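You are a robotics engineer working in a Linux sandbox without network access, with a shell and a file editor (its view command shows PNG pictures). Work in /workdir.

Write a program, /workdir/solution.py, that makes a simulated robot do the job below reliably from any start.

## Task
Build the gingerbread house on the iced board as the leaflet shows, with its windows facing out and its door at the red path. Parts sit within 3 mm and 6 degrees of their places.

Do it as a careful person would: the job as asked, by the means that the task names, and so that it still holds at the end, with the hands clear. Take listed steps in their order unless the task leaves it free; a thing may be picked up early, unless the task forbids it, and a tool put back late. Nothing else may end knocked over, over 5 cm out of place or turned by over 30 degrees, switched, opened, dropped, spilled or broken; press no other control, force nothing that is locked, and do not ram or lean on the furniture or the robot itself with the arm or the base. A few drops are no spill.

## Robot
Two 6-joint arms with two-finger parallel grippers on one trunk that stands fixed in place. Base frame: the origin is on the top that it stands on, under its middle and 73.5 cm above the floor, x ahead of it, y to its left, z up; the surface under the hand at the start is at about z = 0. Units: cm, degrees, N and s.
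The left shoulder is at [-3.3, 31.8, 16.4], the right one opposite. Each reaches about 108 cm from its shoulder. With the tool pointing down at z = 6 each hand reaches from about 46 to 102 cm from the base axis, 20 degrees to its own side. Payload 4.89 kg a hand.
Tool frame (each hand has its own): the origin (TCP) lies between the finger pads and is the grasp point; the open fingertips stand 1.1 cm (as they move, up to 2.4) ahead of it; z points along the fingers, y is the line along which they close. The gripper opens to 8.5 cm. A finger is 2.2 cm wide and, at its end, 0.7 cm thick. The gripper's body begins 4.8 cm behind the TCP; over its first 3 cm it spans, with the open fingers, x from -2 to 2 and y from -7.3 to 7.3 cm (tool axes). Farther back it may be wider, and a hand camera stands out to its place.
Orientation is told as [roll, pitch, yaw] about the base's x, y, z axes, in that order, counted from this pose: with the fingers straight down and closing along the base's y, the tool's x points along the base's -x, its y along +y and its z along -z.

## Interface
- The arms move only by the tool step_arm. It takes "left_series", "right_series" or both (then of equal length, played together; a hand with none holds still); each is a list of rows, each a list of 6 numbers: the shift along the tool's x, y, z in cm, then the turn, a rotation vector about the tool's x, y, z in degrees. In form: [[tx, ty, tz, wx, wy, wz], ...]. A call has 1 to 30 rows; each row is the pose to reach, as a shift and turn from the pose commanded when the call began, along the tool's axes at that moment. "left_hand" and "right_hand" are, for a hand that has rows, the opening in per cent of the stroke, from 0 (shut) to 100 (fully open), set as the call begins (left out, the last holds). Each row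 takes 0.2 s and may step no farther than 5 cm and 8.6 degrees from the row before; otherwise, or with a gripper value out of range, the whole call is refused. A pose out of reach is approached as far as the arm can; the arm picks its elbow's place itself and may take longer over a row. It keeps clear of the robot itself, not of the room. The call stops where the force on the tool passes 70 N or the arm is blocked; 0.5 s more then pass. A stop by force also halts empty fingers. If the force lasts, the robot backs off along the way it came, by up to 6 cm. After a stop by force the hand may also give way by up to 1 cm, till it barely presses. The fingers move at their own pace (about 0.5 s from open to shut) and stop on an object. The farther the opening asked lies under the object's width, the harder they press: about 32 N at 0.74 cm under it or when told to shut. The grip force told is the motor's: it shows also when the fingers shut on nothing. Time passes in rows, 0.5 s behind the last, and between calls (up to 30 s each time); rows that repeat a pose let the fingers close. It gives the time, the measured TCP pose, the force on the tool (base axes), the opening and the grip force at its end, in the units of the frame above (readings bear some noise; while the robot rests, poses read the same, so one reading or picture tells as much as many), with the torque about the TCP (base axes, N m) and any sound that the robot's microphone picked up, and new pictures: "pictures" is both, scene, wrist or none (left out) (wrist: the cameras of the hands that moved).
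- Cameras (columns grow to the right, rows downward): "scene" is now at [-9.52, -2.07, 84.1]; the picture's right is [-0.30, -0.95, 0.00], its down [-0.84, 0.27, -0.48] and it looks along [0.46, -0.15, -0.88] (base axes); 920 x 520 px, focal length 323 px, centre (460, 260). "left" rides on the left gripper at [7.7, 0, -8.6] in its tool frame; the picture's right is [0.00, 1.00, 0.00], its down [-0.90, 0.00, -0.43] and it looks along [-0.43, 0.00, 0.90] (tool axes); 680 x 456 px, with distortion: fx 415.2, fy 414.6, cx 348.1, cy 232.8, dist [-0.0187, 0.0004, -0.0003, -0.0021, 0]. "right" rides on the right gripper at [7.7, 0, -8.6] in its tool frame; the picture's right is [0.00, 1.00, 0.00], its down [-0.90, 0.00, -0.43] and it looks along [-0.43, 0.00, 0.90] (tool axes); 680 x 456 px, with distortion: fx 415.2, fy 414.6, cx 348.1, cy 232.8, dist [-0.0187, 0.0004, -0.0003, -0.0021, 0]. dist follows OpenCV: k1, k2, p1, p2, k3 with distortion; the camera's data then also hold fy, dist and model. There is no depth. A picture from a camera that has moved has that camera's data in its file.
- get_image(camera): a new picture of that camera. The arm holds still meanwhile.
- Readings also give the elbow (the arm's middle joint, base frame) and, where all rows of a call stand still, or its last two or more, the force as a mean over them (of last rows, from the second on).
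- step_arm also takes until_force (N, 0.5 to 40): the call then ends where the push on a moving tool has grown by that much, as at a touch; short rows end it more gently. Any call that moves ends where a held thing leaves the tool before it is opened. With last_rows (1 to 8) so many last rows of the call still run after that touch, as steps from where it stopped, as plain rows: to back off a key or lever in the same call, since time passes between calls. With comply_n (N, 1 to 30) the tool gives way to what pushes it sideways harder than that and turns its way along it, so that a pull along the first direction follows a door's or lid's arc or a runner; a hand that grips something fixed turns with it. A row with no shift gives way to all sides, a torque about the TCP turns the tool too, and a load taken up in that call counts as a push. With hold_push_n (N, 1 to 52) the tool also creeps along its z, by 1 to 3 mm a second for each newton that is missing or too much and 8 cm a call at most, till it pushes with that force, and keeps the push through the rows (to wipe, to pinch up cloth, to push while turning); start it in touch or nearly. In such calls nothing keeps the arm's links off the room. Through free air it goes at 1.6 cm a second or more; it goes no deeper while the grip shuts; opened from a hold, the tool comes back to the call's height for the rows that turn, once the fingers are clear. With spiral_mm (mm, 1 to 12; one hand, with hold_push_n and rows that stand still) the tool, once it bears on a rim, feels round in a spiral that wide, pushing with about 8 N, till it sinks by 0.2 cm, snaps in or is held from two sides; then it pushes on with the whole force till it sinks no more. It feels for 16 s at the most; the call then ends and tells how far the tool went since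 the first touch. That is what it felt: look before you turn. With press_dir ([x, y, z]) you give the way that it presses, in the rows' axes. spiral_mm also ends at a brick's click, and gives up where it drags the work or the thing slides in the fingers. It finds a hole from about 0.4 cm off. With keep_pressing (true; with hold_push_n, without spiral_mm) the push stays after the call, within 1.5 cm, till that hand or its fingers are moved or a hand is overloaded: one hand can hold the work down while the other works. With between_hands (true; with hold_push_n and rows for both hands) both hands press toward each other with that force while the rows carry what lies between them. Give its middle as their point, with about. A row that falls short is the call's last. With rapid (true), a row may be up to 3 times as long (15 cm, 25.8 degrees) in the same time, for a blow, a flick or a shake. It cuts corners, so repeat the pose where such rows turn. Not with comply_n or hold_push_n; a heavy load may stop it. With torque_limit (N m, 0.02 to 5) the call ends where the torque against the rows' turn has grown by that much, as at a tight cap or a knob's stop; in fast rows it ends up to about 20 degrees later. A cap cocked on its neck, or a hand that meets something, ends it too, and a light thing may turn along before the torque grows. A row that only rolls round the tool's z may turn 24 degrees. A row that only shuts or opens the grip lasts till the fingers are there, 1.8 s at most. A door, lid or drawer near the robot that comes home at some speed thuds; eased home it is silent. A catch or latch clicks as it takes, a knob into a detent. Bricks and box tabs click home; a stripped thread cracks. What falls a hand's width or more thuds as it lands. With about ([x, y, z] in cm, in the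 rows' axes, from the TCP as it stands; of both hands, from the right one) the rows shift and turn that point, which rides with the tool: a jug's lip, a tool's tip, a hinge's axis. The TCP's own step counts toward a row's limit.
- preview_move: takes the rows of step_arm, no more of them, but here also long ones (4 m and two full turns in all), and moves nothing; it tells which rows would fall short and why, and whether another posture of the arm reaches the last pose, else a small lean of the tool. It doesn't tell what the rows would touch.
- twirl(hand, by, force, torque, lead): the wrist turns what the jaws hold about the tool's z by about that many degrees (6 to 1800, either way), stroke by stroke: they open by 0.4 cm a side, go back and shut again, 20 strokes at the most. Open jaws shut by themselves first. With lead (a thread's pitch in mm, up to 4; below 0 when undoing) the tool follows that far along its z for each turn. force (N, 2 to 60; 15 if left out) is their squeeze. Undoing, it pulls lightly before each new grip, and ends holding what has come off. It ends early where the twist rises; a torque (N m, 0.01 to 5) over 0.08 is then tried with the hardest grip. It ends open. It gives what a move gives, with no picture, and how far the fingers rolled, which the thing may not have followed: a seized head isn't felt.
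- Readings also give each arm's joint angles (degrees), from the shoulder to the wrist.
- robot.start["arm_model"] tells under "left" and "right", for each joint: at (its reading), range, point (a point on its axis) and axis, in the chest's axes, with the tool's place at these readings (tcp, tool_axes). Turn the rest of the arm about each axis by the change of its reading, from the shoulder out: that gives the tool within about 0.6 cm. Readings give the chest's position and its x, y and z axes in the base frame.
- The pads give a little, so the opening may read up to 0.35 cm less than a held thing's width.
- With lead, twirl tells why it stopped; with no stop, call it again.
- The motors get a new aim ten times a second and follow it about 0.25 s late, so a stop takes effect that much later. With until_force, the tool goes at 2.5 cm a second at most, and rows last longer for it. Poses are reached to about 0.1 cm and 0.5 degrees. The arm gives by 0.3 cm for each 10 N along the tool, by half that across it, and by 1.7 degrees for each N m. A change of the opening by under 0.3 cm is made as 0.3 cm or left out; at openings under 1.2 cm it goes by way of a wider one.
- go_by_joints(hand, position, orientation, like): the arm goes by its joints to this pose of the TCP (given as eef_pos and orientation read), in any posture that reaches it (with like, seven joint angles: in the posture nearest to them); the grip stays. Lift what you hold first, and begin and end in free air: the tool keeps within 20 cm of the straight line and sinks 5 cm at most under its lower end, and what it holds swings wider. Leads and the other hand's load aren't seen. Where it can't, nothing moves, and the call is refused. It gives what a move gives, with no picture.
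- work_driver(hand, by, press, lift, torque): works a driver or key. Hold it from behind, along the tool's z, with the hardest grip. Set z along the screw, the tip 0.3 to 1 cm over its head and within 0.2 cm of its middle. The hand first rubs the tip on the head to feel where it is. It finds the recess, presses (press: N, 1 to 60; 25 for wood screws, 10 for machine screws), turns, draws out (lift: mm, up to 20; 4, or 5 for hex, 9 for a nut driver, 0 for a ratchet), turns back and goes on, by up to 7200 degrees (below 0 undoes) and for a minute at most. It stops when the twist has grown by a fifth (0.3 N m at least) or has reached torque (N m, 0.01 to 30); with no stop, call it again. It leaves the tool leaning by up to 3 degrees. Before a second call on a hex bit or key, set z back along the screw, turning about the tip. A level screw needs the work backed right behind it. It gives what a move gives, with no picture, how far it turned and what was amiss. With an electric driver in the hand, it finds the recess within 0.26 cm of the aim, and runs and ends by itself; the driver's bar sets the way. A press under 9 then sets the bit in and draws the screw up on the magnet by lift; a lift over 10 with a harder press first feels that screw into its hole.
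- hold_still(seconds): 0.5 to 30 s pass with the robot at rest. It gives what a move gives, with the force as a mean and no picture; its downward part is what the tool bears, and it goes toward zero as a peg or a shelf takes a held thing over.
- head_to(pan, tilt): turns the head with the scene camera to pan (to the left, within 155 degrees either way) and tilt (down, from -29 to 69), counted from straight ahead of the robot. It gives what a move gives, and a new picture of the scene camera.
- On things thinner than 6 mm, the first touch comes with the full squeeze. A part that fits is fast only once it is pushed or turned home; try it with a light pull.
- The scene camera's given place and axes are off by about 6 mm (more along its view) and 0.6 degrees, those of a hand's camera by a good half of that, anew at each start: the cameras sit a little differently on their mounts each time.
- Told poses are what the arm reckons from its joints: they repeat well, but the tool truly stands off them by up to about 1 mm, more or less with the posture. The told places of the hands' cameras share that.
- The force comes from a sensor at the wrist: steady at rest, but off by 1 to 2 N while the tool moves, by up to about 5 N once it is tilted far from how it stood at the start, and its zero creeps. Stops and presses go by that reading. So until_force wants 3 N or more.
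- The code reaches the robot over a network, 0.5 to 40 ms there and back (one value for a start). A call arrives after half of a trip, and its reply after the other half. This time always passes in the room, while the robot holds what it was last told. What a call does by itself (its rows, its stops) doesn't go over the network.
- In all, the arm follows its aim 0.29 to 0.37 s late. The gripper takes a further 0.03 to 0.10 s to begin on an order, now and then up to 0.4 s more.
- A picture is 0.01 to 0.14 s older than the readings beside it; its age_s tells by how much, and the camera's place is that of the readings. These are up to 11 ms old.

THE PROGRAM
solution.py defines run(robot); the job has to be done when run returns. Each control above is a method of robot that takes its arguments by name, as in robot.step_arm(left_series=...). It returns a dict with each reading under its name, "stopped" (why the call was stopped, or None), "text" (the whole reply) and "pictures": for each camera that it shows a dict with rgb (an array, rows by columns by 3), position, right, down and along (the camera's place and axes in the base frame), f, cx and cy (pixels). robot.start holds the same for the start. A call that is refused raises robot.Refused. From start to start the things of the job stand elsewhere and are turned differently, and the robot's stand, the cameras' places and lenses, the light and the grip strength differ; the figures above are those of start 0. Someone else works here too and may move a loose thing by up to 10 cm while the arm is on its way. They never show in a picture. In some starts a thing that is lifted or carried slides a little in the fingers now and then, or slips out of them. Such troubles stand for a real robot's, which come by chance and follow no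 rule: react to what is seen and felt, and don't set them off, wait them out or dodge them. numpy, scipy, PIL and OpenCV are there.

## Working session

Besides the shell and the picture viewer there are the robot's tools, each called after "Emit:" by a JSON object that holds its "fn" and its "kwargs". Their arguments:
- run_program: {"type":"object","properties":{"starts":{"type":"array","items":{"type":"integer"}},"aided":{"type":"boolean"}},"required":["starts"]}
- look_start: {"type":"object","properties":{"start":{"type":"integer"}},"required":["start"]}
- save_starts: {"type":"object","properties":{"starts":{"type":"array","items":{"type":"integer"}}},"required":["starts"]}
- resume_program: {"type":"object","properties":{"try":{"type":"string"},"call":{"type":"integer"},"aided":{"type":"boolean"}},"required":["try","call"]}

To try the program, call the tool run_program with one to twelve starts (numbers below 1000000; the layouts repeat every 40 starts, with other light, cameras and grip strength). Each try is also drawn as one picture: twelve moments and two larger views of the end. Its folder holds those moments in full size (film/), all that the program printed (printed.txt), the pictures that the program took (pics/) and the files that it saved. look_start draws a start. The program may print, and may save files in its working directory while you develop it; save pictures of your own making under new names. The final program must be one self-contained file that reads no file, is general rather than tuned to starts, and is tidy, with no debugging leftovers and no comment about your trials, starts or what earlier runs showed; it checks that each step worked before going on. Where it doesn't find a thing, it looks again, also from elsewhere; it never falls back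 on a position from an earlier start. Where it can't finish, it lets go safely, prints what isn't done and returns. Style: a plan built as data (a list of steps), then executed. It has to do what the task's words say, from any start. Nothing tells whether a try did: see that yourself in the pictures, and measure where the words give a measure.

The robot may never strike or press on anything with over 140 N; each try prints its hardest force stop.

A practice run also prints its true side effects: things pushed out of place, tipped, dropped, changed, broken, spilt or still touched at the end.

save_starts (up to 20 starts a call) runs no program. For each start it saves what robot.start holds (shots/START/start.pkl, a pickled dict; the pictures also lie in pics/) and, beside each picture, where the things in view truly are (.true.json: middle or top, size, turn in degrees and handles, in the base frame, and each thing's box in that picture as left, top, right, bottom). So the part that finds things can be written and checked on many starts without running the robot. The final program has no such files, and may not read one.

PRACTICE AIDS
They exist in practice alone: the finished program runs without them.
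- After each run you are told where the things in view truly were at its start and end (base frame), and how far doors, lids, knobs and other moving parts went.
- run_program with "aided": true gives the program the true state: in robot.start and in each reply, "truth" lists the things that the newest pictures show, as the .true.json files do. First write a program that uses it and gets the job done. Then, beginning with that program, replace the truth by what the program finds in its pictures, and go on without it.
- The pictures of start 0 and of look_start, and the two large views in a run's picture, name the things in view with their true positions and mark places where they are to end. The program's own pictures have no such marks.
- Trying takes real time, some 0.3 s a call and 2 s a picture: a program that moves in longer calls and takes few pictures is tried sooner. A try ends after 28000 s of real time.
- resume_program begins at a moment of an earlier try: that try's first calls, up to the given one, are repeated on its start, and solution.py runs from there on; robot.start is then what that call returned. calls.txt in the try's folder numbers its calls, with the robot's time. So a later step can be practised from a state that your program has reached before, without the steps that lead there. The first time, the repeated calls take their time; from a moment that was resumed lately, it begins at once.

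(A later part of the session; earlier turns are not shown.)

```bash
cd /workdir; cat src/d_motion.py; cat dev/tail.py; cat dev/tr.sh
```

```text
# ------------------------------------------------------- arms and free space

JOINT_LIMITS = np.array([[-170, -95, 14, -66, 12, -175], [170, 112, 159, 273, 168, 175]])
PARKED = {"left": (0, -15, 90, 75, 90, 0), "right": (-160, -10, 90, 80, 90, 0)}
STROKE = 8.48
CEILING = 50                        # the tool keeps under the head
MAST = np.vstack([np.linspace((0, 0, 10, 2.2), (-16, 0, 80, 2.2), 30), np.linspace((-10, 0, 9, 2), (5.5, 0, 9, 2), 9),
                  [(0, 0, 0, 4.8), (0, 0, 4, 4.3)]])
GRIPPER_BODY = np.array([(0, y, -7, 2.1) for y in (-2.2, 0, 2.2)] + [(0, 0, -12.5, 4.3), (0, 0, -17, 4.6)]
                        + [(-4.1, y, z, 1.8) for y in (-0.7, 0.7) for z in (-9.6, -11.3)]
                        + [(5.2, 0, -11.5, 1), (7.9, 0, -10, 2)])


def hand_balls(width):
    """Balls (x, y, z, radius) in the tool's frame that hold the gripper and its camera."""
    tip, pad = fingertip(width), width / 2
    top = [np.interp(width, [0, 2.1, 4.2, 8.5], values) for values in ([5.8, 6.15, 6.4, 6.5], [-6.35, -6.95, -7.5, -8.9])]
    finger = [(x, pad + 0.35, tip - back, 0.37) for x in (-0.74, 0.74) for back in (0.37, 1.2, 2.4)]
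    finger += [(0, pad + 0.7, tip - back, 0.7) for back in (1.2, 2.4, 3.6)]
    finger += [(x, *knuckle, 0.65) for x in (-1.2, 0, 1.2) for knuckle in np.linspace((pad + 2.75, tip - 5), top, 6)]
    return np.vstack([finger, np.multiply(finger, [1, -1, 1, 1]), GRIPPER_BODY])


def load_balls(shape, place):
    """Balls in the tool's frame over a held thing."""
    points = [apply(place @ frame, list(product(*(np.linspace(a, b, int((b - a) / 3) + 2) for a, b in zip(low, high)))))
              for low, high, frame in shape.blocks]
    return np.c_[np.vstack(points), np.full(sum(map(len, points)), 0.1)]


def carried(tools, balls):
    """Balls of the tool's frame in the base frame, for each pose of the tool."""
    places = balls[:, :3] @ tools[:, :3, :3].transpose(0, 2, 1) + tools[:, None, :3, 3]
    return np.concatenate([places, np.broadcast_to(balls[:, 3:], (*places.shape[:2], 1))], 2)


def ball_gap(balls, others):
    """For each pose, the least gap between two sets of balls."""
    first, second = balls[..., :3], np.swapaxes(others[..., :3], -1, -2)
    squares = (first ** 2).sum(-1)[..., None] - 2 * first @ second + (second ** 2).sum(-2)[..., None, :]
    return (np.sqrt(np.abs(squares)) - balls[..., 3:] - others[..., None, :, 3]).min((1, 2))


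def block_gap(balls, blocks):
    """For each pose, the least gap between balls and any of the blocks, each in its own measure; at most 9."""
    gap = np.minimum(4 * (balls[..., 2] - balls[..., 3]).min(1), 9)        # the table may be grazed
    bounds = list(product(*zip((balls[..., :3] - balls[..., 3:]).min((0, 1)), (balls[..., :3] + balls[..., 3:]).max((0, 1)))))
    for low, high, frame, measure in blocks:
        back = inverse(frame)
        points = apply(back, bounds)
        if np.maximum(low - points.max(0), points.min(0) - high).max() > measure * gap.max():
            continue
        gap = np.minimum(gap, (block_distance(apply(back, balls[..., :3]), low, high) - balls[..., 3]).min(1) / measure)
    return gap


def span(change):
    """How large a change of the joint angles is; the outer joints count for less."""
    return np.abs(change * np.array([1, 1, 1, 0.6, 0.5, 0.3])).max(-1)


class Linkage:
    """One arm's geometry, with the elbow up."""

    def __init__(self, side):
        self.sign = 1 if side == "right" else -1
        self.shoulder = np.array([6, -42 * self.sign, 16.39])

    def chain(self, joints):
        """For rows of joint angles: the tool's poses, the sideways axis, the elbow and the wrist's joints."""
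        swing, lift, bend, nod, lean, roll = np.radians(np.atleast_2d(joints)).T[..., None]
        ahead = np.cos(swing) * X + self.sign * np.sin(swing) * Y
        aside = self.sign * np.cross(Z, ahead)
        pitch = lift + bend - nod
        out = ahead * np.cos(pitch) - Z * np.sin(pitch)
        tool_z = aside * np.cos(lean) - (Z * np.cos(pitch) + ahead * np.sin(pitch)) * np.sin(lean)
        tool_x = -out * np.cos(roll) - self.sign * np.cross(tool_z, out) * np.sin(roll)
        elbow = self.shoulder + 42.5 * (ahead * np.sin(lift) + Z * np.cos(lift))
        first = elbow + 39.2 * (ahead * np.sin(lift + bend) + Z * np.cos(lift + bend))
        second = first + 13.4 * aside
        third = second + 10 * out
        tools = np.tile(np.eye(4), (len(out), 1, 1))
        tools[:, :3] = np.stack([tool_x, np.cross(tool_z, tool_x), tool_z, third + 24.2 * tool_z], 2)
        return tools, aside, elbow, first, second, third

    def joints(self, tools):
        """The joint angles for poses of the tool; not a number where a pose is out of reach."""
        tools = np.reshape(tools, (-1, 4, 4))
        tool_x, tool_z = tools[:, :3, 0], tools[:, :3, 2]
        wrist = tools[:, :3, 3] - 24.2 * tool_z - self.shoulder
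        with np.errstate(invalid="ignore"):
            swing = self.sign * np.arctan2(wrist[:, 1], wrist[:, 0]) - np.arcsin(13.4 / np.hypot(*wrist.T[:2]))
            swing = (swing + np.pi) % (2 * np.pi) - np.pi
            ahead = np.cos(swing)[:, None] * X + self.sign * np.sin(swing)[:, None] * Y
            lean = np.arccos(np.clip(self.sign * (np.cross(Z, ahead) * tool_z).sum(1), -1, 1))
            pitch = np.arctan2(-(tool_z * ahead).sum(1), -tool_z[:, 2])
            out = ahead * np.cos(pitch)[:, None] - Z * np.sin(pitch)[:, None]
            far, high = ((wrist - 10 * out) * ahead).sum(1), (wrist - 10 * out)[:, 2]
            bend = np.arccos((far ** 2 + high ** 2 - 42.5 ** 2 - 39.2 ** 2) / (2 * 42.5 * 39.2))
            lift = np.arctan2(far, high) - np.arctan2(39.2 * np.sin(bend), 42.5 + 39.2 * np.cos(bend))
            roll = np.arctan2(-self.sign * (np.cross(tool_z, out) * tool_x).sum(1), -(out * tool_x).sum(1))
        return np.degrees([swing, lift, bend, lift + bend - pitch, lean, roll]).T

    def balls(self, joints):
        """The tool's poses, and balls over the arm: base and upper arm, forearm, wrist."""
        tools, aside, elbow, first, second, third = self.chain(joints)

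        def limb(start, end, radius, count):
            places = np.linspace(start, end, count, axis=1)
            return np.concatenate([places, np.full((*places.shape[:2], 1), radius)], 2)

        shoulder = np.broadcast_to(self.shoulder, elbow.shape)
        upper = [limb(shoulder - 14 * Z, shoulder + Z, 6.8, 4), limb(shoulder + 5 * aside, shoulder + 15 * aside, 6.5, 3),
                 limb(shoulder + 13.8 * aside, elbow + 13.8 * aside, 5.5, 10), limb(elbow + 15 * aside, elbow, 6.3, 4)]
        wrist = [limb(first - aside, second, 4.4, 5), limb(second, third, 4.4, 3),
                 limb(third - tools[:, :3, 2], third + 4 * tools[:, :3, 2], 4.4, 2)]
        return tools, np.hstack(upper), limb(elbow + 0.7 * aside, first + 0.7 * aside, 4.4, 10), np.hstack(wrist)


class Space:
    """Tells how freely one arm stands among blocks and the rest of the robot."""

    def __init__(self, linkage, blocks, rest):
        self.linkage, self.blocks, self.rest = linkage, blocks, rest

    def gap(self, joints, width, load=None):
        """For each row of joint angles, the room left round the hand; links and joints keep a reserve."""
        joints = np.atleast_2d(joints)
        gaps = np.minimum(joints - JOINT_LIMITS[0], JOINT_LIMITS[1] - joints).min(1) / 3 - 0.7
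        gaps[np.isnan(gaps)] = -99
        good = gaps > 0
        if good.any():
            tools, upper, fore, wrist = self.linkage.balls(joints[good])
            hand = carried(tools, hand_balls(width) if load is None else np.vstack([hand_balls(width), load]))
            links = np.hstack([upper[:, 10:], fore, wrist])
            off_axis = np.hypot(*(wrist[:, 7, :2] - self.linkage.shoulder[:2]).T)
            gaps[good] = np.min([gaps[good], block_gap(hand, self.blocks), block_gap(links, self.blocks) - 1,
                                 CEILING - tools[:, 2, 3], 2 * (off_axis - 15.5),
                                 ball_gap(np.hstack([upper[:, 5:], fore, wrist, hand]), self.rest) - 1.4,
                                 ball_gap(np.hstack([wrist, hand]), upper[:, :15]) - 2.3,
                                 ball_gap(hand, fore) - 2.3], axis=0)
        return gaps

    def route(self, start, goal, width, load=None):
        """Joint angles to pass on a free way: straight, over things or round them; None if there is none."""
        ends = np.array([start, goal])
        room = self.gap(ends, width, load)

        def passable(first, last, clearance=1.8):
            """The way has to keep well clear, less so just at its ends."""
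            joints = np.linspace(first, last, int(span(last - first) / 1.2) + 2)
            wanted = np.minimum((room + 0.1 * span(joints[:, None] - ends)).min(1) - 0.15, clearance)
            return all((self.gap(joints[some], width, load) >= wanted[some]).all()
                       for some in (slice(None, None, 7), slice(None)))

        tools, chance = self.linkage.chain(ends)[0], np.random.default_rng(0)
        ways = [[start, goal]]
        for height in tools[:, 2, 3].min() + np.array([3, 6, 10, 15, 22, 30, 38]):
            over = self.linkage.joints([shift(z=max(height - tool[2, 3], 0)) @ tool for tool in tools])
            ways += [] if np.isnan(over).any() else [[start, *over, goal]]
        for clearance, way in product((3.2, 1.8), ways):
            if all(passable(*leg, clearance) for leg in zip(way, way[1:])):
                return way
        trees = [[[start]], [[goal]]]           # ways that grow from both ends till they meet
        for index in range(500):
            own, opposite = trees[index % 2], trees[1 - index % 2]
            way = own[chance.integers(len(own)) * (index % 6 > 1)]
            new = way[-1] + chance.uniform(5, 30) * chance.normal([0, -0.3, 0, -0.2, 0, 0], 0.7)
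            if passable(way[-1], new):
                own.append(way + [new])
                for rest in sorted(opposite, key=lambda rest: span(rest[-1] - new))[:3]:
                    if passable(new, rest[-1]):
                        return (own[-1] + rest[::-1])[::1 - 2 * (index % 2)]
        return None


class Arm:
    """Moves one arm and takes its camera's pictures."""

    def __init__(self, link, side):
        self.link, self.side, self.linkage = link, side, Linkage(side)
        self.latest = Picture(link.robot.start["pictures"][side])
        self.mount = inverse(self.tool) @ self.latest.camera
        self.calibrated = False
        self.table = (0, None)              # the most table that a picture has shown, and its tone

    def reading(self, name):
        return np.array(self.link.state[f"{self.side}_{name}"], float)

    @property
    def tool(self):
        turned = Rotation.from_euler("xyz", self.reading("orientation"), degrees=True)
        return pose(self.reading("eef_pos"), turned.as_matrix() @ DOWN)

    pose = tool                             # as the holder of a part

    @property
    def joints(self):
        joints = self.linkage.joints(self.tool)[0]
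        return np.delete(self.reading("joint angles"), 2) if np.isnan(joints).any() else joints

    @property
    def width(self):
        return float(self.reading("grip_width"))

    def body(self, joints):
        tools, *links = self.linkage.balls(joints)
        return np.hstack([*links, carried(tools, hand_balls(self.width))])[0]

    def cover(self):
        """The arm as it hides things from the other hand's camera."""
        balls = np.vstack([self.linkage.balls(self.joints)[3][0], carried(self.tool[None], GRIPPER_BODY)[0]])
        return [(finger_solids(self.width), self.tool), ([Ball(None, ball[3], ball[:3]) for ball in balls], np.eye(4))]

    def follow(self, poses, width=None, look=False, **options):
        """Plays poses of the tool, one a row; tells whether it got through them."""
        poses = list(poses) + [poses[-1]] * (2 if look else 0)
        if width is not None:
            options[f"{self.side}_hand"] = float(np.clip(100 * width / STROKE, 0, 100))
        while poses:
            back, rows = inverse(self.tool), []
            while poses and len(rows) < 30 and (not rows or np.linalg.norm(rows[-1][3:]) < 140):
                rows.append(to_row(back @ poses.pop(0)).tolist())
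            options["pictures"] = "wrist" if look and not poses else "none"
            reply = self.link.call("step_arm", **{f"{self.side}_series": rows}, **options)
            if reply["stopped"] or "out of reach" in reply["text"]:
                return False
        return True

    def line(self, goal, step=4.0, start=None):
        start = self.tool if start is None else start
        row = to_row(inverse(start) @ goal)
        count = int(max(np.linalg.norm(row[:3]) / step, np.linalg.norm(row[3:]) / min(7, 4 * step))) + 1
        return [start @ from_row(row * (i + 1) / count) for i in range(count)]

    def sweep(self, stations, step=4.2):
        """Poses of the tool as the joints go evenly from station to station."""
        poses = []
        for first, last in zip(stations, stations[1:]):
            tools = self.linkage.chain(np.linspace(first, last, 40))[0]
            steps = np.array([apart(a, b) for a, b in zip(tools, tools[1:])]) / [step, 1.7 * step]
            effort = np.r_[0, np.maximum(steps.max(1), np.abs(last - first).max() / 39 / 9 + 1e-9).cumsum()]
            shares = np.interp(np.linspace(0, effort[-1], int(effort[-1]) + 2)[1:], effort, np.linspace(0, 1, 40))
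            poses += list(self.linkage.chain(first + np.r_[shares, 1][:, None] * (last - first))[0])
        return poses

    def grip(self, width, look=False):
        self.follow([self.tool] * 2, width, look)

    def holds(self, grip):
        return self.reading("finger_force") >= 0.3 * grip.hold

    def back_off(self, distance):
        self.follow(self.line(self.tool @ shift(z=-distance), 1.5), look=True)

    def picture(self):
        """What the hand's camera shows now."""
        if self.side not in self.link.state["pictures"]:
            self.link.call("step_arm", **{f"{self.side}_series": [[0.0] * 6] * 2}, pictures="wrist")
        self.latest = Picture(self.link.state["pictures"][self.side])
        self.table = max((self.latest.table, self.latest.tint), self.table, key=lambda seen: seen[0])
        self.latest.tint = self.table[1]
        return self.view_from(self.tool)

    def view_from(self, tool):
        """The latest picture as if it were taken with the tool there."""
        picture = copy(self.latest)
        picture.arm, picture.tool, picture.camera = self, tool, tool @ self.mount
        picture.cover = [(finger_solids(self.width), tool)]
        return picture


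class Link:
    """The robot and its latest reply."""

    def __init__(self, robot):
        self.robot, self.state = robot, robot.start

    def call(self, control, **arguments):
        try:
            self.state = getattr(self.robot, control)(**arguments)
        except self.robot.Refused as refusal:
            raise Setback(f"the robot refused a move: {refusal}")
        return self.state


# ---- dev logging
import pickle, time, traceback, io
np.set_printoptions(precision=2, suppress=True, linewidth=200)
LOG, TXT, CALLS, B = [], [], [0], []
NAME = {WALL: 'gingerbread wall', BOARD: 'iced stone board', DOOR_GABLE: 'door gable', WINDOW_GABLE: 'window gable', ROOF: 'gingerbread roof',
        WAFER: 'pink ridge wafer', CHIMNEY: 'red chimney', TREE: 'biscuit tree', LOLLIPOP: 'orange lollipop', LEAFLET: 'gingerbread leaflet',
        PLATE_RACK: 'plate rack', TREE_RACK: 'tree rack'}
STACK = []
def note(*a, loud=False):
    s = f"[{CALLS[0]} {B[0].link.state['clock']:.0f}s] " + ' '.join(str(x) for x in a); TXT.append('  ' * len(STACK) + s)
    if loud: print(s)
def brief(x):
    if isinstance(x, np.ndarray) and x.shape == (4, 4): return f"<{x[0,3]:.2f},{x[1,3]:.2f},{x[2,3]:.2f} h{heading(x):.1f} t{np.degrees(np.arccos(np.clip(abs(x[2,2]),0,1))):.1f}>"
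    if isinstance(x, Thing): return NAME[x.shape].split()[-1] + ('' if x in B[0].site.things else brief(x.pose))
    if isinstance(x, Grasp): return f"grasp{x.grip.width}{brief(x.place)}"
    if isinstance(x, Grip): return ''
    if isinstance(x, Shape): return NAME.get(x, 'whole')
    if isinstance(x, Arm): return x.side
    if isinstance(x, (Kind, Step)): return x.name
    if isinstance(x, Move): return f"Move({x.cost:.2f} {x.arm.side} {brief(x.part)} {brief(x.part.pose)} {brief(x.grasp)} to {brief(x.goal)})"
    if isinstance(x, Fit): return f"Fit({x.values} share {x.share:.2f} n{x.count})"
    if isinstance(x, (Picture, Region)): return ''
    if isinstance(x, (tuple, list)): return '(' + ' '.join(brief(y) for y in x) + ')' if len(x) < 7 else '..'
    if isinstance(x, np.ndarray) and x.size > 8: return '..'
    if isinstance(x, float): return f'{x:.2f}'
    return str(x)
def trace(owner, name, head=True, nargs=9):
    g = globals(); f = g[name] if owner is None else getattr(owner, name)
    def w(*a, **k):
        args = ' '.join(brief(x) for x in a[0 if owner is None else 1:][:nargs]); t = time.process_time()
        if head: note(name, args)
        STACK.append(name)
        try: r = f(*a, **k)
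        except Setback as e:
            STACK.pop()
            if not getattr(e, 'told', 0): e.told = 1; note('SETBACK in', name, e)
            raise
        STACK.pop()
        if r is not None or not head: note(name, '' if head else args, '->', brief(r), f'cpu{time.process_time()-t:.1f}' if time.process_time() - t > 1 else '')
        return r
    g.__setitem__(name, w) if owner is None else setattr(owner, name, w)
for n in ('find_bench', 'calibrate', 'relocate', 'retrieve'): trace(Scout, n)
for n in [k for k in vars(Builder) if callable(getattr(Builder, k)) and k not in ('lower', 'pictures', 'check_hold', 'close_in', 'perform')]: trace(Builder, n)
trace(Builder, 'lower', False); trace(Planner, 'choose', False); trace(Site, 'seek', False, 0)
trace(None, 'identify', False, 2); trace(None, 'fit_held', False, 0); trace(None, 'fit_views', False, 1); trace(Site, 'measure', False, 2)
_fv = fit_views; _raw = _fv.__closure__[[c for c in _fv.__code__.co_freevars].index('f')].cell_contents
def fit_views(*a, **k): return (_raw if STACK and STACK[-1] in ('identify', 'fit_held', 'seek', 'measure') else _fv)(*a, **k)
_call = Link.call
def call(self, control, **k):
    r = _call(self, control, **k); CALLS[0] += 1; b = B[0]
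    side = 'left' if 'left_series' in k else 'right' if 'right_series' in k else None
    if side and (r['stopped'] or 'out of reach' in r['text'] or 'until_force' in k or side + '_hand' in k and len(k[side + '_series']) <= 2):
        note('  .', side, 'w', r[side + '_grip_width'], 'f', r[side + '_finger_force'], 'F', r[side + '_contact_force'], 'z', r[side + '_eef_pos'][2], (r['stopped'] or '')[:70], 'OUT OF REACH' if 'out of reach' in r['text'] else '')
    for line in r['text'].split('\n'):
        if 'sound' in line.lower() or 'heard' in line.lower(): note('  SOUND', line[:100])
    st = {n: v for n, v in r.items() if n != 'pictures'}
    LOG.append(dict(call=CALLS[0], stack=list(STACK), side=side, args={n: v for n, v in k.items() if 'series' not in n}, state=st,
                    pics={c: {n: (v if n != 'rgb' else cv2.imencode('.png', np.asarray(v))[1]) for n, v in p.items()} for c, p in r['pictures'].items()},
                    mounts={a.side: a.mount for a in b.arms}, tints={a.side: a.table[1] for a in b.arms}, bench=b.site.bench,
                    things=[(NAME[t.shape], t.pose, t.holder.side if isinstance(t.holder, Arm) else NAME[t.holder.shape] if t.holder else None) for t in b.site.things], lost=[i for i, t in enumerate(b.site.things) if t.lost]))
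    if r.get('truth') and side:
        T = r['truth']['things'] if isinstance(r['truth'], dict) else r['truth']
        for part in b.site.on([a for a in b.arms if a.side == side][0]):
            c = corners(part.shape); mid = apply(part.pose, (c.min(0) + c.max(0)) / 2)
            near = [t for t in T if t['name'] == NAME[part.shape]]
            if near:
                t = min(near, key=lambda t: np.linalg.norm(t['centre'] - mid))
                note('  TRUE held off (tool)', (t['centre'] - mid) @ part.holder.tool[:3, :3], 'yaw', t['yaw'], 'tilt', t['tilt'], 'vs', brief(part.pose))
    return r
Link.call = call
def truths():
    T = B[0].link.state.get('truth') or []
    return T['things'] if isinstance(T, dict) else T
def mid_of(part, place=None):
    c = corners(part.shape); return apply(part.pose if place is None else place, (c.min(0) + c.max(0)) / 2)
_note = Scout.note
def noted(self, part, place, pictures):
    _note(self, part, place, pictures); near = [t for t in truths() if t['name'] == NAME[part.shape]]
    t = min(near, key=lambda t: np.linalg.norm(t['centre'] - mid_of(part, place))) if near else None
    note('NOTED', brief(part), brief(place), part.step.name if part.step else f'askew {part.askew} depth {part.depth}', t and (t['centre'] - mid_of(part, place), t['yaw'], t['tilt']))
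Scout.note = noted
def verdict(b):
    if 'truth' not in b.link.state or not b.site.all(BOARD): return
    seen = {}
    for p in range(2):
        b.link.call('head_to', pan=-25 - 10 * p, tilt=58)
        for t in truths(): seen[t['name'], tuple(t['centre'])] = t
    for e in LOG[::-1]:
        T = e['state'].get('truth') or []
        for t in T['things'] if isinstance(T, dict) else T:
            if t['name'] not in [k[0] for k in seen] or t['name'].split()[-1] in ('wall', 'tree') and sum(k[0] == t['name'] for k in seen) < 2 and all(np.linalg.norm(np.subtract(k[1], t['centre'])) > 3 for k in seen if k[0] == t['name']): seen[t['name'], tuple(t['centre'])] = t
    tb = [t for t in seen.values() if 'board' in t['name']][0]; P = shift(*tb['centre'][:2]) @ turn(Z, heading(b.board.pose)); bad = []
    for st in PLAN:
        seat = P @ st.seats[0]; m = mid_of(Thing(st.kind.shape, seat)); c = [t for t in seen.values() if t['name'] == NAME[st.kind.shape]]
        t = min(c, key=lambda t: np.linalg.norm(t['centre'] - m)); d = np.linalg.norm(t['centre'] - m); dt = abs(t['tilt'] - 40 * (st.kind is ROOFS))
        dy = abs((t['yaw'] - heading(seat) + st.kind.shape.period / 2) % st.kind.shape.period - st.kind.shape.period / 2) * (st.kind is not LOLLIPOPS)
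        if d > .3 or dt > 6 or dy > 6: bad.append(f'{st.name} off {d:.2f} tilt {dt} yaw {dy:.0f}')
    print('VERDICT', bad or 'OK'); note('VERDICT', str(bad or 'OK'))
_init = Scout.__init__
def init(self, robot): B[:] = [self]; _init(self, robot)
Scout.__init__ = init
_run = run
def run(robot):
    try: _run(robot); verdict(B[0])
    except Exception as e: print(traceback.format_exc()[-700:] if not isinstance(e, Setback) else '')
    finally:
        print('calls', CALLS[0], 'clock', B[0].link.state['clock'], 'cpu', round(time.process_time()))
        open('trace.txt', 'w').write('\n'.join(TXT)); pickle.dump(LOG, open('log.pkl', 'wb'))
#!/bin/sh
# trace without the routine lines
grep -v -E "sight  -> True|\] gauge|\] hover|clear_hands|\] take  -> True|measure \( *\) (plate rack|rack|board)|\] sight  [a-z]|identify .*None|\] let_go|f 0\.[012] F|set_in  ->|\] set_in|\] deliver|\] take (left|right)|post_watcher (left|right)|post_watcher  -> (left|right)" runs/$1/trace.txt | sed -e 's/^ *//' -e 's/fit_views whole -> //' -e 's/gingerbread //g' -e 's/measure ( *) //' -e 's/TRUE held off (tool)/TRUE/' -e 's/stopped in row.*force on.*/touch/' -e 's/iced stone //' -e 's/  */ /g' | cut -c1-${2:-150}
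```

Emit:
{"fn": "run_program", "kwargs": {"starts": [0,3,6,8,13,15], "aided": true}}

```text
start 0: the program ran to its end; ended at 921 s after 339 calls; force stops 0; side effects: none; picture: runs/022_start0/film.png
truly, at the start (base frame, cm): iced stone board middle [38.1, -15.3, 1.1], turned -90.0 degrees; gingerbread wall middle [28.5, 6.5, 3.4], turned -90.0 degrees; gingerbread wall middle [34.5, 6.5, 3.4], turned -90.0 degrees; door gable middle [40.5, 6.5, 5.9], turned -90.0 degrees; window gable middle [46.5, 6.5, 6.6], turned -90.0 degrees; gingerbread roof middle [15.0, -28.2, 1.1], turned -170.0 degrees; gingerbread roof middle [32.1, -41.7, 1.1], turned 93.0 degrees; pink ridge wafer middle [16.3, -5.9, 0.8], turned -91.0 degrees; red chimney middle [21.3, -13.6, 1.5], turned -3.0 degrees; biscuit tree middle [48.5, -40.5, 3.7], turned -90.0 degrees; biscuit tree middle [48.5, -33.7, 3.7], turned -90.0 degrees; orange lollipop middle [59.3, -41.4, 1.2], turned -156.0 degrees; gingerbread leaflet middle [61.5, -13.7, 13.3], turned -90.0 degrees; black round brush middle [43.0, 26.0, 6.9], turned -90.0 degrees; pink round brush middle [43.0, 31.0, 6.9], turned -90.0 degrees
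truly, at the end (base frame, cm): iced stone board middle [38.1, -15.3, 1.1], turned -90.0 degrees; gingerbread wall middle [38.0, -18.9, 4.4], turned 0.0 degrees; door gable middle [34.0, -15.3, 6.9], turned -90.0 degrees; window gable middle [42.1, -15.3, 7.6], turned 90.0 degrees; gingerbread roof middle [38.0, -11.2, 8.9], turned 90.0 degrees; gingerbread roof middle [38.1, -19.4, 8.9], turned -90.0 degrees; pink ridge wafer middle [38.1, -15.3, 11.7], turned -90.0 degrees; red chimney middle [42.1, -15.3, 13.9], turned -90.0 degrees; biscuit tree middle [41.0, -24.3, 4.7], turned -90.0 degrees; biscuit tree middle [33.6, -6.2, 4.7], turned -90.0 degrees; orange lollipop middle [32.2, -23.6, 4.1], turned -144.0 degrees; pink round brush middle [43.0, 31.0, 6.9], turned -90.0 degrees; black round brush middle [43.0, 26.0, 6.9], turned -90.0 degrees; red paint pot middle [33.0, 31.5, 1.2], turned -90.0 degrees
right roof: the right arm was stopped on its way.
VERDICT OK
calls 339 clock 921.0 cpu 55

start 3: the program ran to its end; ended at 947 s after 365 calls; force stops 0; side effects: house roof1 broken; picture: runs/022_start3/film.png
truly, at the start (base frame, cm): iced stone board middle [35.0, -9.7, 1.1], turned -91.0 degrees; gingerbread wall middle [23.5, 11.5, 3.4], turned -90.0 degrees; gingerbread wall middle [29.5, 11.5, 3.4], turned -90.0 degrees; door gable middle [35.5, 11.5, 5.9], turned -90.0 degrees; window gable middle [41.5, 11.5, 6.6], turned -90.0 degrees; gingerbread roof middle [3.9, -29.3, 1.1], turned -106.0 degrees; gingerbread roof middle [30.4, -34.1, 1.1], turned 169.0 degrees; pink ridge wafer middle [16.6, -15.3, 0.8], turned -88.0 degrees; red chimney middle [13.6, -8.9, 1.5], turned 167.0 degrees; biscuit tree middle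 [43.5, -35.5, 3.7], turned -90.0 degrees; biscuit tree middle [43.5, -28.7, 3.7], turned -90.0 degrees; orange lollipop middle [56.3, -39.7, 1.2], turned 155.0 degrees; gingerbread leaflet middle [57.4, -11.5, 13.3], turned -91.0 degrees; black round brush middle [38.0, 31.0, 6.9], turned -90.0 degrees
truly, at the end (base frame, cm): iced stone board middle [35.0, -9.7, 1.1], turned -91.0 degrees; gingerbread wall middle [34.9, -13.3, 4.4], turned 0.0 degrees; door gable middle [31.0, -9.6, 6.9], turned -90.0 degrees; window gable middle [38.9, -9.7, 7.6], turned 90.0 degrees; gingerbread roof middle [34.9, -13.8, 8.9], turned -90.0 degrees; gingerbread roof middle [35.0, -5.6, 8.9], turned 90.0 degrees; pink ridge wafer middle [35.0, -9.6, 11.7], turned -90.0 degrees; red chimney middle [38.9, -9.6, 13.9], turned 90.0 degrees; biscuit tree middle [37.8, -18.7, 4.7], turned -91.0 degrees; biscuit tree middle [30.5, -0.7, 4.7], turned -90.0 degrees; orange lollipop middle [29.1, -18.2, 4.1], turned -145.0 degrees; black round brush middle [38.0, 31.0, 6.9], turned -90.0 degrees; pink round brush middle [38.0, 36.0, 6.9], turned -90.0 degrees
lollipop: the lollipop does not go in.
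VERDICT OK
calls 365 clock 947.1 cpu 53

start 6: the program ran to its end; ended at 1161 s after 457 calls; force stops 0; side effects: none; picture: runs/022_start6/film.png
truly, at the start (base frame, cm): iced stone board middle [40.7, -17.0, 1.1], turned -91.0 degrees; gingerbread wall middle [28.5, 6.5, 3.4], turned -90.0 degrees; gingerbread wall middle [34.5, 6.5, 3.4], turned -90.0 degrees; door gable middle [40.5, 6.5, 5.9], turned -90.0 degrees; window gable middle [46.5, 6.5, 6.6], turned -90.0 degrees; gingerbread roof middle [22.3, -28.8, 1.1], turned -138.0 degrees; gingerbread roof middle [38.9, -38.1, 1.1], turned 179.0 degrees; pink ridge wafer middle [13.8, -8.6, 0.8], turned -68.0 degrees; biscuit tree middle [48.5, -40.5, 3.7], turned -90.0 degrees; biscuit tree middle [48.5, -33.7, 3.7], turned -90.0 degrees; gingerbread leaflet middle [62.9, -16.0, 13.3], turned -90.0 degrees; black round brush middle [43.0, 26.0, 6.9], turned -90.0 degrees; pink round brush middle [43.0, 31.0, 6.9], turned -90.0 degrees
truly, at the end (base frame, cm): iced stone board middle [40.7, -17.0, 1.1], turned -91.0 degrees; gingerbread wall middle [40.8, -13.4, 4.4], turned 179.0 degrees; gingerbread wall middle [40.6, -20.5, 4.4], turned -1.0 degrees; door gable middle [36.7, -16.8, 6.9], turned -92.0 degrees; window gable middle [44.7, -17.0, 7.6], turned 88.0 degrees; gingerbread roof middle [40.5, -21.1, 8.9], turned -91.0 degrees; gingerbread roof middle [41.1, -12.1, 9.0], turned 78.0 degrees; pink ridge wafer middle [40.7, -17.0, 11.7], turned -91.0 degrees; red chimney middle [44.7, -17.0, 13.9], turned 179.0 degrees; biscuit tree middle [43.4, -26.1, 4.7], turned -91.0 degrees; biscuit tree middle [37.2, -7.9, 4.6], turned -91.0 degrees; orange lollipop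 middle [34.7, -25.0, 4.1], turned -172.0 degrees; pink round brush middle [43.0, 31.0, 6.9], turned -90.0 degrees; black round brush middle [43.0, 26.0, 6.9], turned -90.0 degrees; red paint pot middle [33.0, 31.5, 1.2], turned -90.0 degrees
lollipop: the lollipop does not go in.
VERDICT ['left roof off 0.89 tilt 1 yaw 11', 'left tree off 0.79 tilt 17 yaw 0', 'lollipop off 0.36 tilt 9 yaw 0']
calls 457 clock 1161.0 cpu 74

start 8: the program ran to its end; ended at 1034 s after 376 calls; force stops 0; side effects: none; picture: runs/022_start8/film.png
truly, at the start (base frame, cm): iced stone board middle [38.8, -37.0, 1.1], turned -92.0 degrees; gingerbread wall middle [28.5, -13.5, 3.4], turned -90.0 degrees; gingerbread wall middle [34.5, -13.5, 3.4], turned -90.0 degrees; door gable middle [40.5, -13.5, 5.9], turned -90.0 degrees; window gable middle [46.5, -13.5, 6.6], turned -90.0 degrees; gingerbread roof middle [11.2, -56.0, 1.1], turned 146.0 degrees; gingerbread roof middle [36.4, -58.7, 1.1], turned 175.0 degrees; pink ridge wafer middle [22.9, -33.8, 0.8], turned 159.0 degrees; red chimney middle [36.4, -69.1, 1.5], turned -18.0 degrees; biscuit tree middle [48.5, -60.5, 3.7], turned -90.0 degrees; biscuit tree middle [48.5, -53.7, 3.7], turned -90.0 degrees; gingerbread leaflet middle [60.6, -28.3, 13.3], turned -88.0 degrees; black round brush middle [43.0, 6.0, 6.9], turned -90.0 degrees; pink round brush middle [43.0, 11.0, 6.9], turned -90.0 degrees; red paint pot middle [33.0, 11.5, 1.2], turned -90.0 degrees; paint set leaflet middle [62.9, 30.0, 13.3], turned -90.0 degrees
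truly, at the end (base frame, cm): iced stone board middle [38.8, -37.0, 1.1], turned -92.0 degrees; gingerbread wall middle [38.9, -33.4, 4.4], turned 178.0 degrees; gingerbread wall middle [38.7, -40.6, 4.4], turned -2.0 degrees; door gable middle [34.8, -36.9, 6.9], turned -92.0 degrees; window gable middle [42.8, -37.2, 7.6], turned 88.0 degrees; gingerbread roof middle [38.7, -41.2, 8.9], turned -92.0 degrees; gingerbread roof middle [39.0, -32.9, 8.9], turned 88.0 degrees; pink ridge wafer middle [38.9, -37.0, 11.7], turned 88.0 degrees; red chimney middle [42.8, -37.2, 13.9], turned -92.0 degrees; biscuit tree middle [41.5, -46.1, 4.7], turned -92.0 degrees; biscuit tree middle [34.7, -27.9, 4.7], turned -92.0 degrees; orange lollipop middle [32.7, -45.3, 4.1], turned -161.0 degrees; paint set leaflet middle [62.9, 30.0, 13.3], turned -90.0 degrees; pink round brush middle [43.0, 11.0, 6.9], turned -90.0 degrees; paint stand middle [38.2, 30.0, 1.5], turned -90.0 degrees; black round brush middle [43.0, 6.0, 6.9], turned -90.0 degrees
right roof: the right arm was stopped on its way.
VERDICT OK
calls 376 clock 1033.8 cpu 64

start 13: the program ran to its end; ended at 2327 s after 1066 calls; force stops 0; side effects: none; picture: runs/022_start13/film.png
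truly, at the start (base frame, cm): iced stone board middle [34.9, -10.5, 1.1], turned -94.0 degrees; gingerbread wall middle [23.5, 11.5, 3.4], turned -90.0 degrees; gingerbread wall middle [29.5, 11.5, 3.4], turned -90.0 degrees; door gable middle [35.5, 11.5, 5.9], turned -90.0 degrees; window gable middle [41.5, 11.5, 6.6], turned -90.0 degrees; gingerbread roof middle [11.4, -28.8, 1.1], turned 62.0 degrees; gingerbread roof middle [24.2, -32.9, 1.1], turned -170.0 degrees; pink ridge wafer middle [18.6, -12.4, 0.8], turned 6.0 degrees; red chimney middle [16.2, 7.8, 1.5], turned -71.0 degrees; biscuit tree middle [43.5, -35.5, 3.7], turned -90.0 degrees; biscuit tree middle [43.5, -28.7, 3.7], turned -90.0 degrees; orange lollipop middle [34.7, -34.4, 1.2], turned 156.0 degrees; gingerbread leaflet middle [57.3, -23.7, 13.3], turned -90.0 degrees; black round brush middle [38.0, 31.0, 6.9], turned -90.0 degrees
truly, at the end (base frame, cm): iced stone board middle [34.9, -10.5, 1.1], turned -94.0 degrees; gingerbread wall middle [34.7, -14.1, 4.4], turned -4.0 degrees; gingerbread wall middle [35.1, -6.9, 4.4], turned 177.0 degrees; door gable middle [38.9, -10.8, 6.9], turned 86.0 degrees; window gable middle [30.9, -10.3, 7.6], turned -94.0 degrees; gingerbread roof middle [35.2, -6.4, 8.9], turned 87.0 degrees; gingerbread roof middle [34.6, -14.7, 8.9], turned -93.0 degrees; pink ridge wafer middle [34.9, -10.6, 11.7], turned -93.0 degrees; red chimney middle [30.9, -10.4, 13.9], turned -4.0 degrees; biscuit tree middle [43.5, -35.5, 3.7], turned -90.0 degrees; biscuit tree middle [43.5, -28.6, 3.7], turned -90.0 degrees; orange lollipop middle [34.7, -34.4, 1.2], turned 156.0 degrees; black round brush middle [38.0, 31.0, 6.9], turned -90.0 degrees; pink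 round brush middle [38.0, 36.0, 6.9], turned -90.0 degrees
To watch the roof: found no free way for the right arm.
To watch the roof: found no free way for the right arm.
To watch the roof: found no free way for the right arm.
To watch the roof: found no free way for the right arm.
left tree: the tree does not go in.
left tree: the tree does not go in.
left tree: the tree does not go in.
left tree: the tree does not go in.
left tree: the tree does not go in.
left tree: the tree does not go in.
left tree: the tree does not go in.
left tree: the tree does not go in.
left tree: the tree does not go in.
left tree: the tree does not go in.
Stopped: gave up on the left tree. Not done: left tree, right tree, lollipop.
VERDICT ['left tree off 10.05 tilt 0 yaw 4', 'right tree off 29.43 tilt 0 yaw 4', 'lollipop off 32.79 tilt 95 yaw 0']
calls 1066 clock 2326.8 cpu 165

start 15: the program ran to its end; ended at 613 s after 196 calls; force stops 0; side effects: house roof0 broken; picture: runs/022_start15/film.png
truly, at the start (base frame, cm): iced stone board middle [41.7, -14.9, 1.1], turned -89.0 degrees; gingerbread wall middle [28.5, 6.5, 3.4], turned -90.0 degrees; gingerbread wall middle [34.5, 6.5, 3.4], turned -90.0 degrees; door gable middle [40.5, 6.5, 5.9], turned -90.0 degrees; window gable middle [46.5, 6.5, 6.6], turned -90.0 degrees; gingerbread roof middle [17.4, -31.1, 1.1], turned -146.0 degrees; gingerbread roof middle [34.4, -37.9, 1.1], turned 173.0 degrees; pink ridge wafer middle [20.2, -9.3, 0.8], turned 138.0 degrees; red chimney middle [41.4, -40.2, 1.5], turned -59.0 degrees; biscuit tree middle [48.5, -40.5, 3.7], turned -90.0 degrees; biscuit tree middle [48.5, -33.7, 3.7], turned -90.0 degrees; gingerbread leaflet middle [63.0, -15.4,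 13.3], turned -90.0 degrees; black round brush middle [43.0, 26.0, 6.9], turned -90.0 degrees; pink round brush middle [43.0, 31.0, 6.9], turned -90.0 degrees
truly, at the end (base frame, cm): iced stone board middle [41.7, -14.9, 1.1], turned -89.0 degrees; gingerbread wall middle [41.6, -11.3, 4.4], turned -179.0 degrees; gingerbread wall middle [41.8, -18.5, 4.4], turned 1.0 degrees; door gable middle [37.7, -14.9, 6.9], turned -89.0 degrees; window gable middle [45.7, -15.0, 7.6], turned 91.0 degrees; gingerbread roof middle [41.8, -19.0, 8.9], turned -89.0 degrees; gingerbread roof middle [41.7, -10.8, 8.9], turned 90.0 degrees; pink ridge wafer middle [20.2, -9.3, 0.8], turned 138.0 degrees; red chimney middle [41.4, -40.2, 1.5], turned -59.0 degrees; biscuit tree middle [48.5, -40.5, 3.7], turned -90.0 degrees; biscuit tree middle [48.5, -33.7, 3.7], turned -90.0 degrees; orange lollipop middle [21.9, -43.0, 1.2], turned -77.0 degrees; gingerbread leaflet middle [63.0, -15.4, 13.3], turned -90.0 degrees
left wall: did not find all of the kit.
ridge wafer: found no free way for the right arm.
ridge wafer: found no free way for the right arm.
ridge wafer: found no free way for the right arm.
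ridge wafer: found no free way for the right arm.
ridge wafer: found no free way for the left arm.
ridge wafer: found no free way for the left arm.
ridge wafer: found no free way for the right arm.
ridge wafer: found no free way for the left arm.
ridge wafer: found no free way for the left arm.
ridge wafer: found no free way for the right arm.
Stopped: gave up on the ridge wafer. Not done: ridge wafer, chimney, left tree, right tree, lollipop.
While withdrawing: found no free way for the left arm.
While withdrawing: found no free way for the right arm.
VERDICT ['ridge wafer off 24.75 tilt 0 yaw 47', 'chimney off 28.59 tilt 0 yaw 30', 'left tree off 30.01 tilt 0 yaw 1', 'right tree off 10.55 tilt 0 yaw 1', 'lollipop off 24.26 tilt 95 yaw 0']
calls 196 clock 613.0 cpu 163
```

```bash
cd /workdir; dev/tr.sh 022_start13 170 | head -60
```

```text
[0 0s] do left wall
[0 0s] find_bench 
[6 14s] identify whole -> (<32.86,11.21,-0.41 h-90.4 t0.3> 0.57) cpu3.2
[7 22s] identify whole -> (<32.02,11.12,-0.17 h-90.6 t0.3> 0.60) cpu1.5
[8 29s] identify whole -> (<34.05,-16.81,-0.07 h85.6 t0.0> 0.11) cpu1.1
[8 29s] identify whole -> (<42.77,-35.71,0.09 h-90.7 t0.2> 0.57) 
[8 29s] identify whole -> (<23.50,-33.21,-0.16 h-171.1 t0.1> 0.70) 
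[8 29s] identify whole -> (<10.73,-28.83,-0.04 h60.9 t0.4> 0.60) 
[8 29s] identify whole -> (<18.02,-12.59,-0.27 h6.0 t0.0> 0.74) 
[8 29s] identify whole -> (<27.41,-11.50,-0.00 h-10.5 t0.0> 0.06) 
[8 29s] identify whole -> (<34.38,-33.06,1.09 h-161.1 t85.0> 0.21) 
[9 39s] identify whole -> (<34.31,-9.32,0.05 h85.8 t0.1> 0.31) cpu1.8
[9 39s] identify whole -> (<35.89,-0.05,0.02 h-94.3 t0.0> 0.19) 
[9 39s] identify whole -> (<15.59,7.61,-0.09 h16.2 t0.0> 0.78) 
[9 39s] identify whole -> (<16.56,-47.68,1.32 h30.0 t85.0> 0.05) 
[10 51s] identify whole -> (<34.93,-10.78,-0.09 h-94.2 t0.2> 0.40) cpu2.2
[10 51s] identify whole -> (<57.57,-22.22,-0.02 h-91.0 t0.0> 0.31) 
[10 51s] identify whole -> (<53.63,-18.20,1.10 h72.2 t85.0> 0.05) 
[11 60s] identify whole -> (<35.30,-10.74,-0.04 h-94.3 t0.2> 0.40) cpu2.9
[11 60s] identify whole -> (<57.63,-24.22,0.34 h-91.1 t0.2> 0.55) cpu1.0
[11 60s] identify whole -> (<35.19,-33.14,1.13 h167.3 t85.0> 0.42) 
[14 79s] identify whole -> (<34.69,-10.25,-0.10 h85.8 t0.4> 0.60) cpu2.0
[14 79s] identify whole -> (<34.59,-32.64,1.13 h167.3 t85.0> 0.64) 
[14 79s] calibrate left
[20 104s] Fit([-0.28 -0.18 -0.14 0.08 -0.03 0.42 0.16 -0.2 -0.16 0.03 0.44 -0.35] share 0.70 n1899) 
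[20 104s] roof -> (<24.12,-33.05,-0.03 h-170.5 t0.1> 0.96) 
[20 104s] roof -> (<11.29,-28.89,-0.02 h61.6 t0.0> 0.91) 
[20 104s] wafer -> (<18.52,-12.52,-0.01 h6.1 t0.0> 0.68) 
[20 104s] chimney -> (<16.19,7.64,-0.01 h16.8 t0.0> 0.95) 
[20 104s] leaflet -> (<57.54,-23.89,-0.01 h-90.6 t0.0> 0.81) 
[20 104s] lollipop -> (<34.99,-32.96,1.10 h168.1 t84.5> 0.90) 
[20 104s] calibrate right
[28 137s] Fit([ 0.04 -0.06 -0. -0.02 -0.01 0.03 0.22 0.5 0.6 -0.01 0.27 -0.01] share 0.77 n2334) 
[28 137s] choose left wall -> (Move(0.70 right wall <23.50,11.31,0.35 h-90.4 t0.0> grasp0.6<0.00,0.00,6.25 h-0.0 t0.0> to wall<34.68,-14.11,1.40 h-3.7 t0.0>)) cpu1.0
[30 144s] wall -> (<23.53,11.50,0.42 h-90.1 t0.1> 0.61) 
[31 146s] wall -> (<23.52,11.49,0.41 h-90.1 t0.2> 0.60) 
[32 150s] wall -> (<23.50,11.49,0.43 h-90.1 t0.1> 0.63) 
[35 154s] . right w 0.48 f 31.7 F [0.0, -0.5, 0.2] z 6.66 
[36 156s] TRUE [-0.05 0. 0.04] yaw -90.0 tilt 0 vs <23.52,11.46,4.64 h-89.8 t0.4>
[37 162s] TRUE [0.01 0. 0.05] yaw -4.0 tilt 0 vs <34.59,-14.09,5.15 h-4.0 t0.1>
[39 168s] TRUE [ 0.01 -0.01 0.05] yaw -4.0 tilt 0 vs <34.59,-14.10,5.15 h-4.0 t0.1>
[39 168s] fit_held -> ([ 0.01 0.03 -0.04 -0.01 0.06 0.02] 0.71) 
[40 169s] TRUE [0.03 0.04 0.05] yaw -3.0 tilt 0 vs <34.66,-14.08,5.15 h-3.5 t0.4>
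[41 176s] . right w 0.48 f 31.8 F [-0.5, -0.2, 0.0] z 7.69 touch
[41 176s] TRUE [-0.05 -0.06 -0.04] yaw -4.0 tilt 1 vs <34.76,-14.07,1.46 h-4.0 t0.4>
[42 177s] TRUE [ 0.05 -0.01 0.04] yaw -4.0 tilt 0 vs <34.75,-14.11,1.54 h-3.9 t0.1>
[42 177s] lower right wall <34.72,-14.07,1.43 h-3.8 t0.1> [-0. 0. 1.] .. -> 0.11 
[46 183s] wall -> (<34.88,-14.04,1.41 h-3.5 t0.5> 0.68) 
[46 183s] NOTED wall <34.88,-14.04,1.41 h-3.5 t0.5> left wall (array([-0.08, -0.04, -0.01]), -4.0, 0)
[46 183s] do right wall
[46 183s] choose right wall -> (Move(2.73 right wall <29.50,11.51,0.44 h-90.1 t0.2> grasp0.6<2.35,-0.00,6.20 h-0.0 t15.0> to wall<35.20,-6.88,1.41 h176.2 t0.1>)) 
[49 192s] wall -> (<29.52,11.47,0.37 h-90.1 t0.2> 0.75) 
[50 195s] wall -> (<29.50,11.47,0.40 h-90.1 t0.2> 0.74) 
[51 199s] wall -> (<29.53,11.50,0.40 h-90.2 t0.2> 0.83) 
[54 203s] . right w 0.61 f 6.3 F [-0.3, -0.2, 0.1] z 6.66 
[55 205s] TRUE [-0.01 -0.03 0.05] yaw -90.0 tilt 0 vs <29.48,11.47,4.54 h-90.5 t0.2>
[56 211s] TRUE [-0.02 0.04 0.05] yaw 176.0 tilt 0 vs <35.28,-6.85,5.25 h176.3 t0.4>
[58 217s] TRUE [-0.02 0.04 0.06] yaw 176.0 tilt 0 vs <35.27,-6.85,5.26 h176.3 t0.4>
[58 217s] fit_held -> ([ 0.07 0.01 0.02 0. -0.28 0.03] 0.89) 
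[59 218s] TRUE [0.04 0.01 0.05] yaw 176.0 tilt 0 vs <35.14,-6.93,5.06 h176.3 t0.4>
```

```bash
cd /workdir; dev/tr.sh 022_start3 190 | grep -n -i -E "roof|SOUND|SETBACK" | head -60
```

```text
19:[16 64s] roof -> (<30.43,-34.31,-0.03 h169.0 t0.0> 1.00) 
20:[16 64s] roof -> (<3.90,-29.35,-0.02 h-106.2 t0.0> 0.89) 
98:[103 314s] do left roof
99:[103 314s] choose left roof -> (Move(2.01 left roof <30.43,-34.31,-0.03 h169.0 t0.0> grasp1.64<-0.31,0.00,3.20 h-90.0 t0.0> to roof<34.98,-6.29,8.13 h89.7 t40.0>)) cpu1.5
100:[107 330s] roof -> (<30.49,-34.13,-0.09 h169.4 t0.1> 0.95) 
101:[108 333s] roof -> (<30.51,-34.15,-0.12 h169.4 t0.1> 0.93) 
102:[109 337s] roof -> (<30.50,-34.18,-0.12 h169.5 t0.2> 0.89) 
115:[125 375s] lower left roof <35.05,-6.29,8.11 h89.6 t40.0> [0.01 0.64 0.77] .. -> 0.02 
116:[129 381s] roof -> (<35.08,-6.28,8.21 h89.1 t38.3> 0.71) 
117:[129 381s] NOTED roof <35.08,-6.28,8.21 h89.1 t38.3> left roof (array([-0.17, 0. , -0.17]), 90.0, 40)
118:[129 381s] do right roof
119:[129 381s] choose right roof -> (Move(4.25 left roof <3.90,-29.35,-0.02 h-106.2 t0.0> grasp1.64<-0.61,-0.17,3.40 h-150.0 t15.0> to roof<35.00,-13.01,8.11 h-90.4 t40.0>)) 
120:[133 399s] roof -> (<3.86,-29.32,-0.13 h-106.1 t0.2> 0.92) 
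121:[134 401s] roof -> (<3.88,-29.35,-0.14 h-106.1 t0.3> 0.92) 
122:[135 405s] roof -> (<3.88,-29.35,-0.13 h-106.1 t0.4> 0.91) 
133:[147 436s] lower left roof <34.93,-13.05,8.02 h-90.4 t39.8> [-0.01 -0.64 0.77] .. -> 0.00 
134:[151 441s] roof -> (<34.91,-13.07,7.92 h-90.4 t41.2> 0.84) 
135:[151 441s] NOTED roof <34.91,-13.07,7.92 h-90.4 t41.2> right roof (array([-0.01, -0. , 0.15]), -90.0, 40)
324:[326 848s] SETBACK in set_in the lollipop does not go in
```

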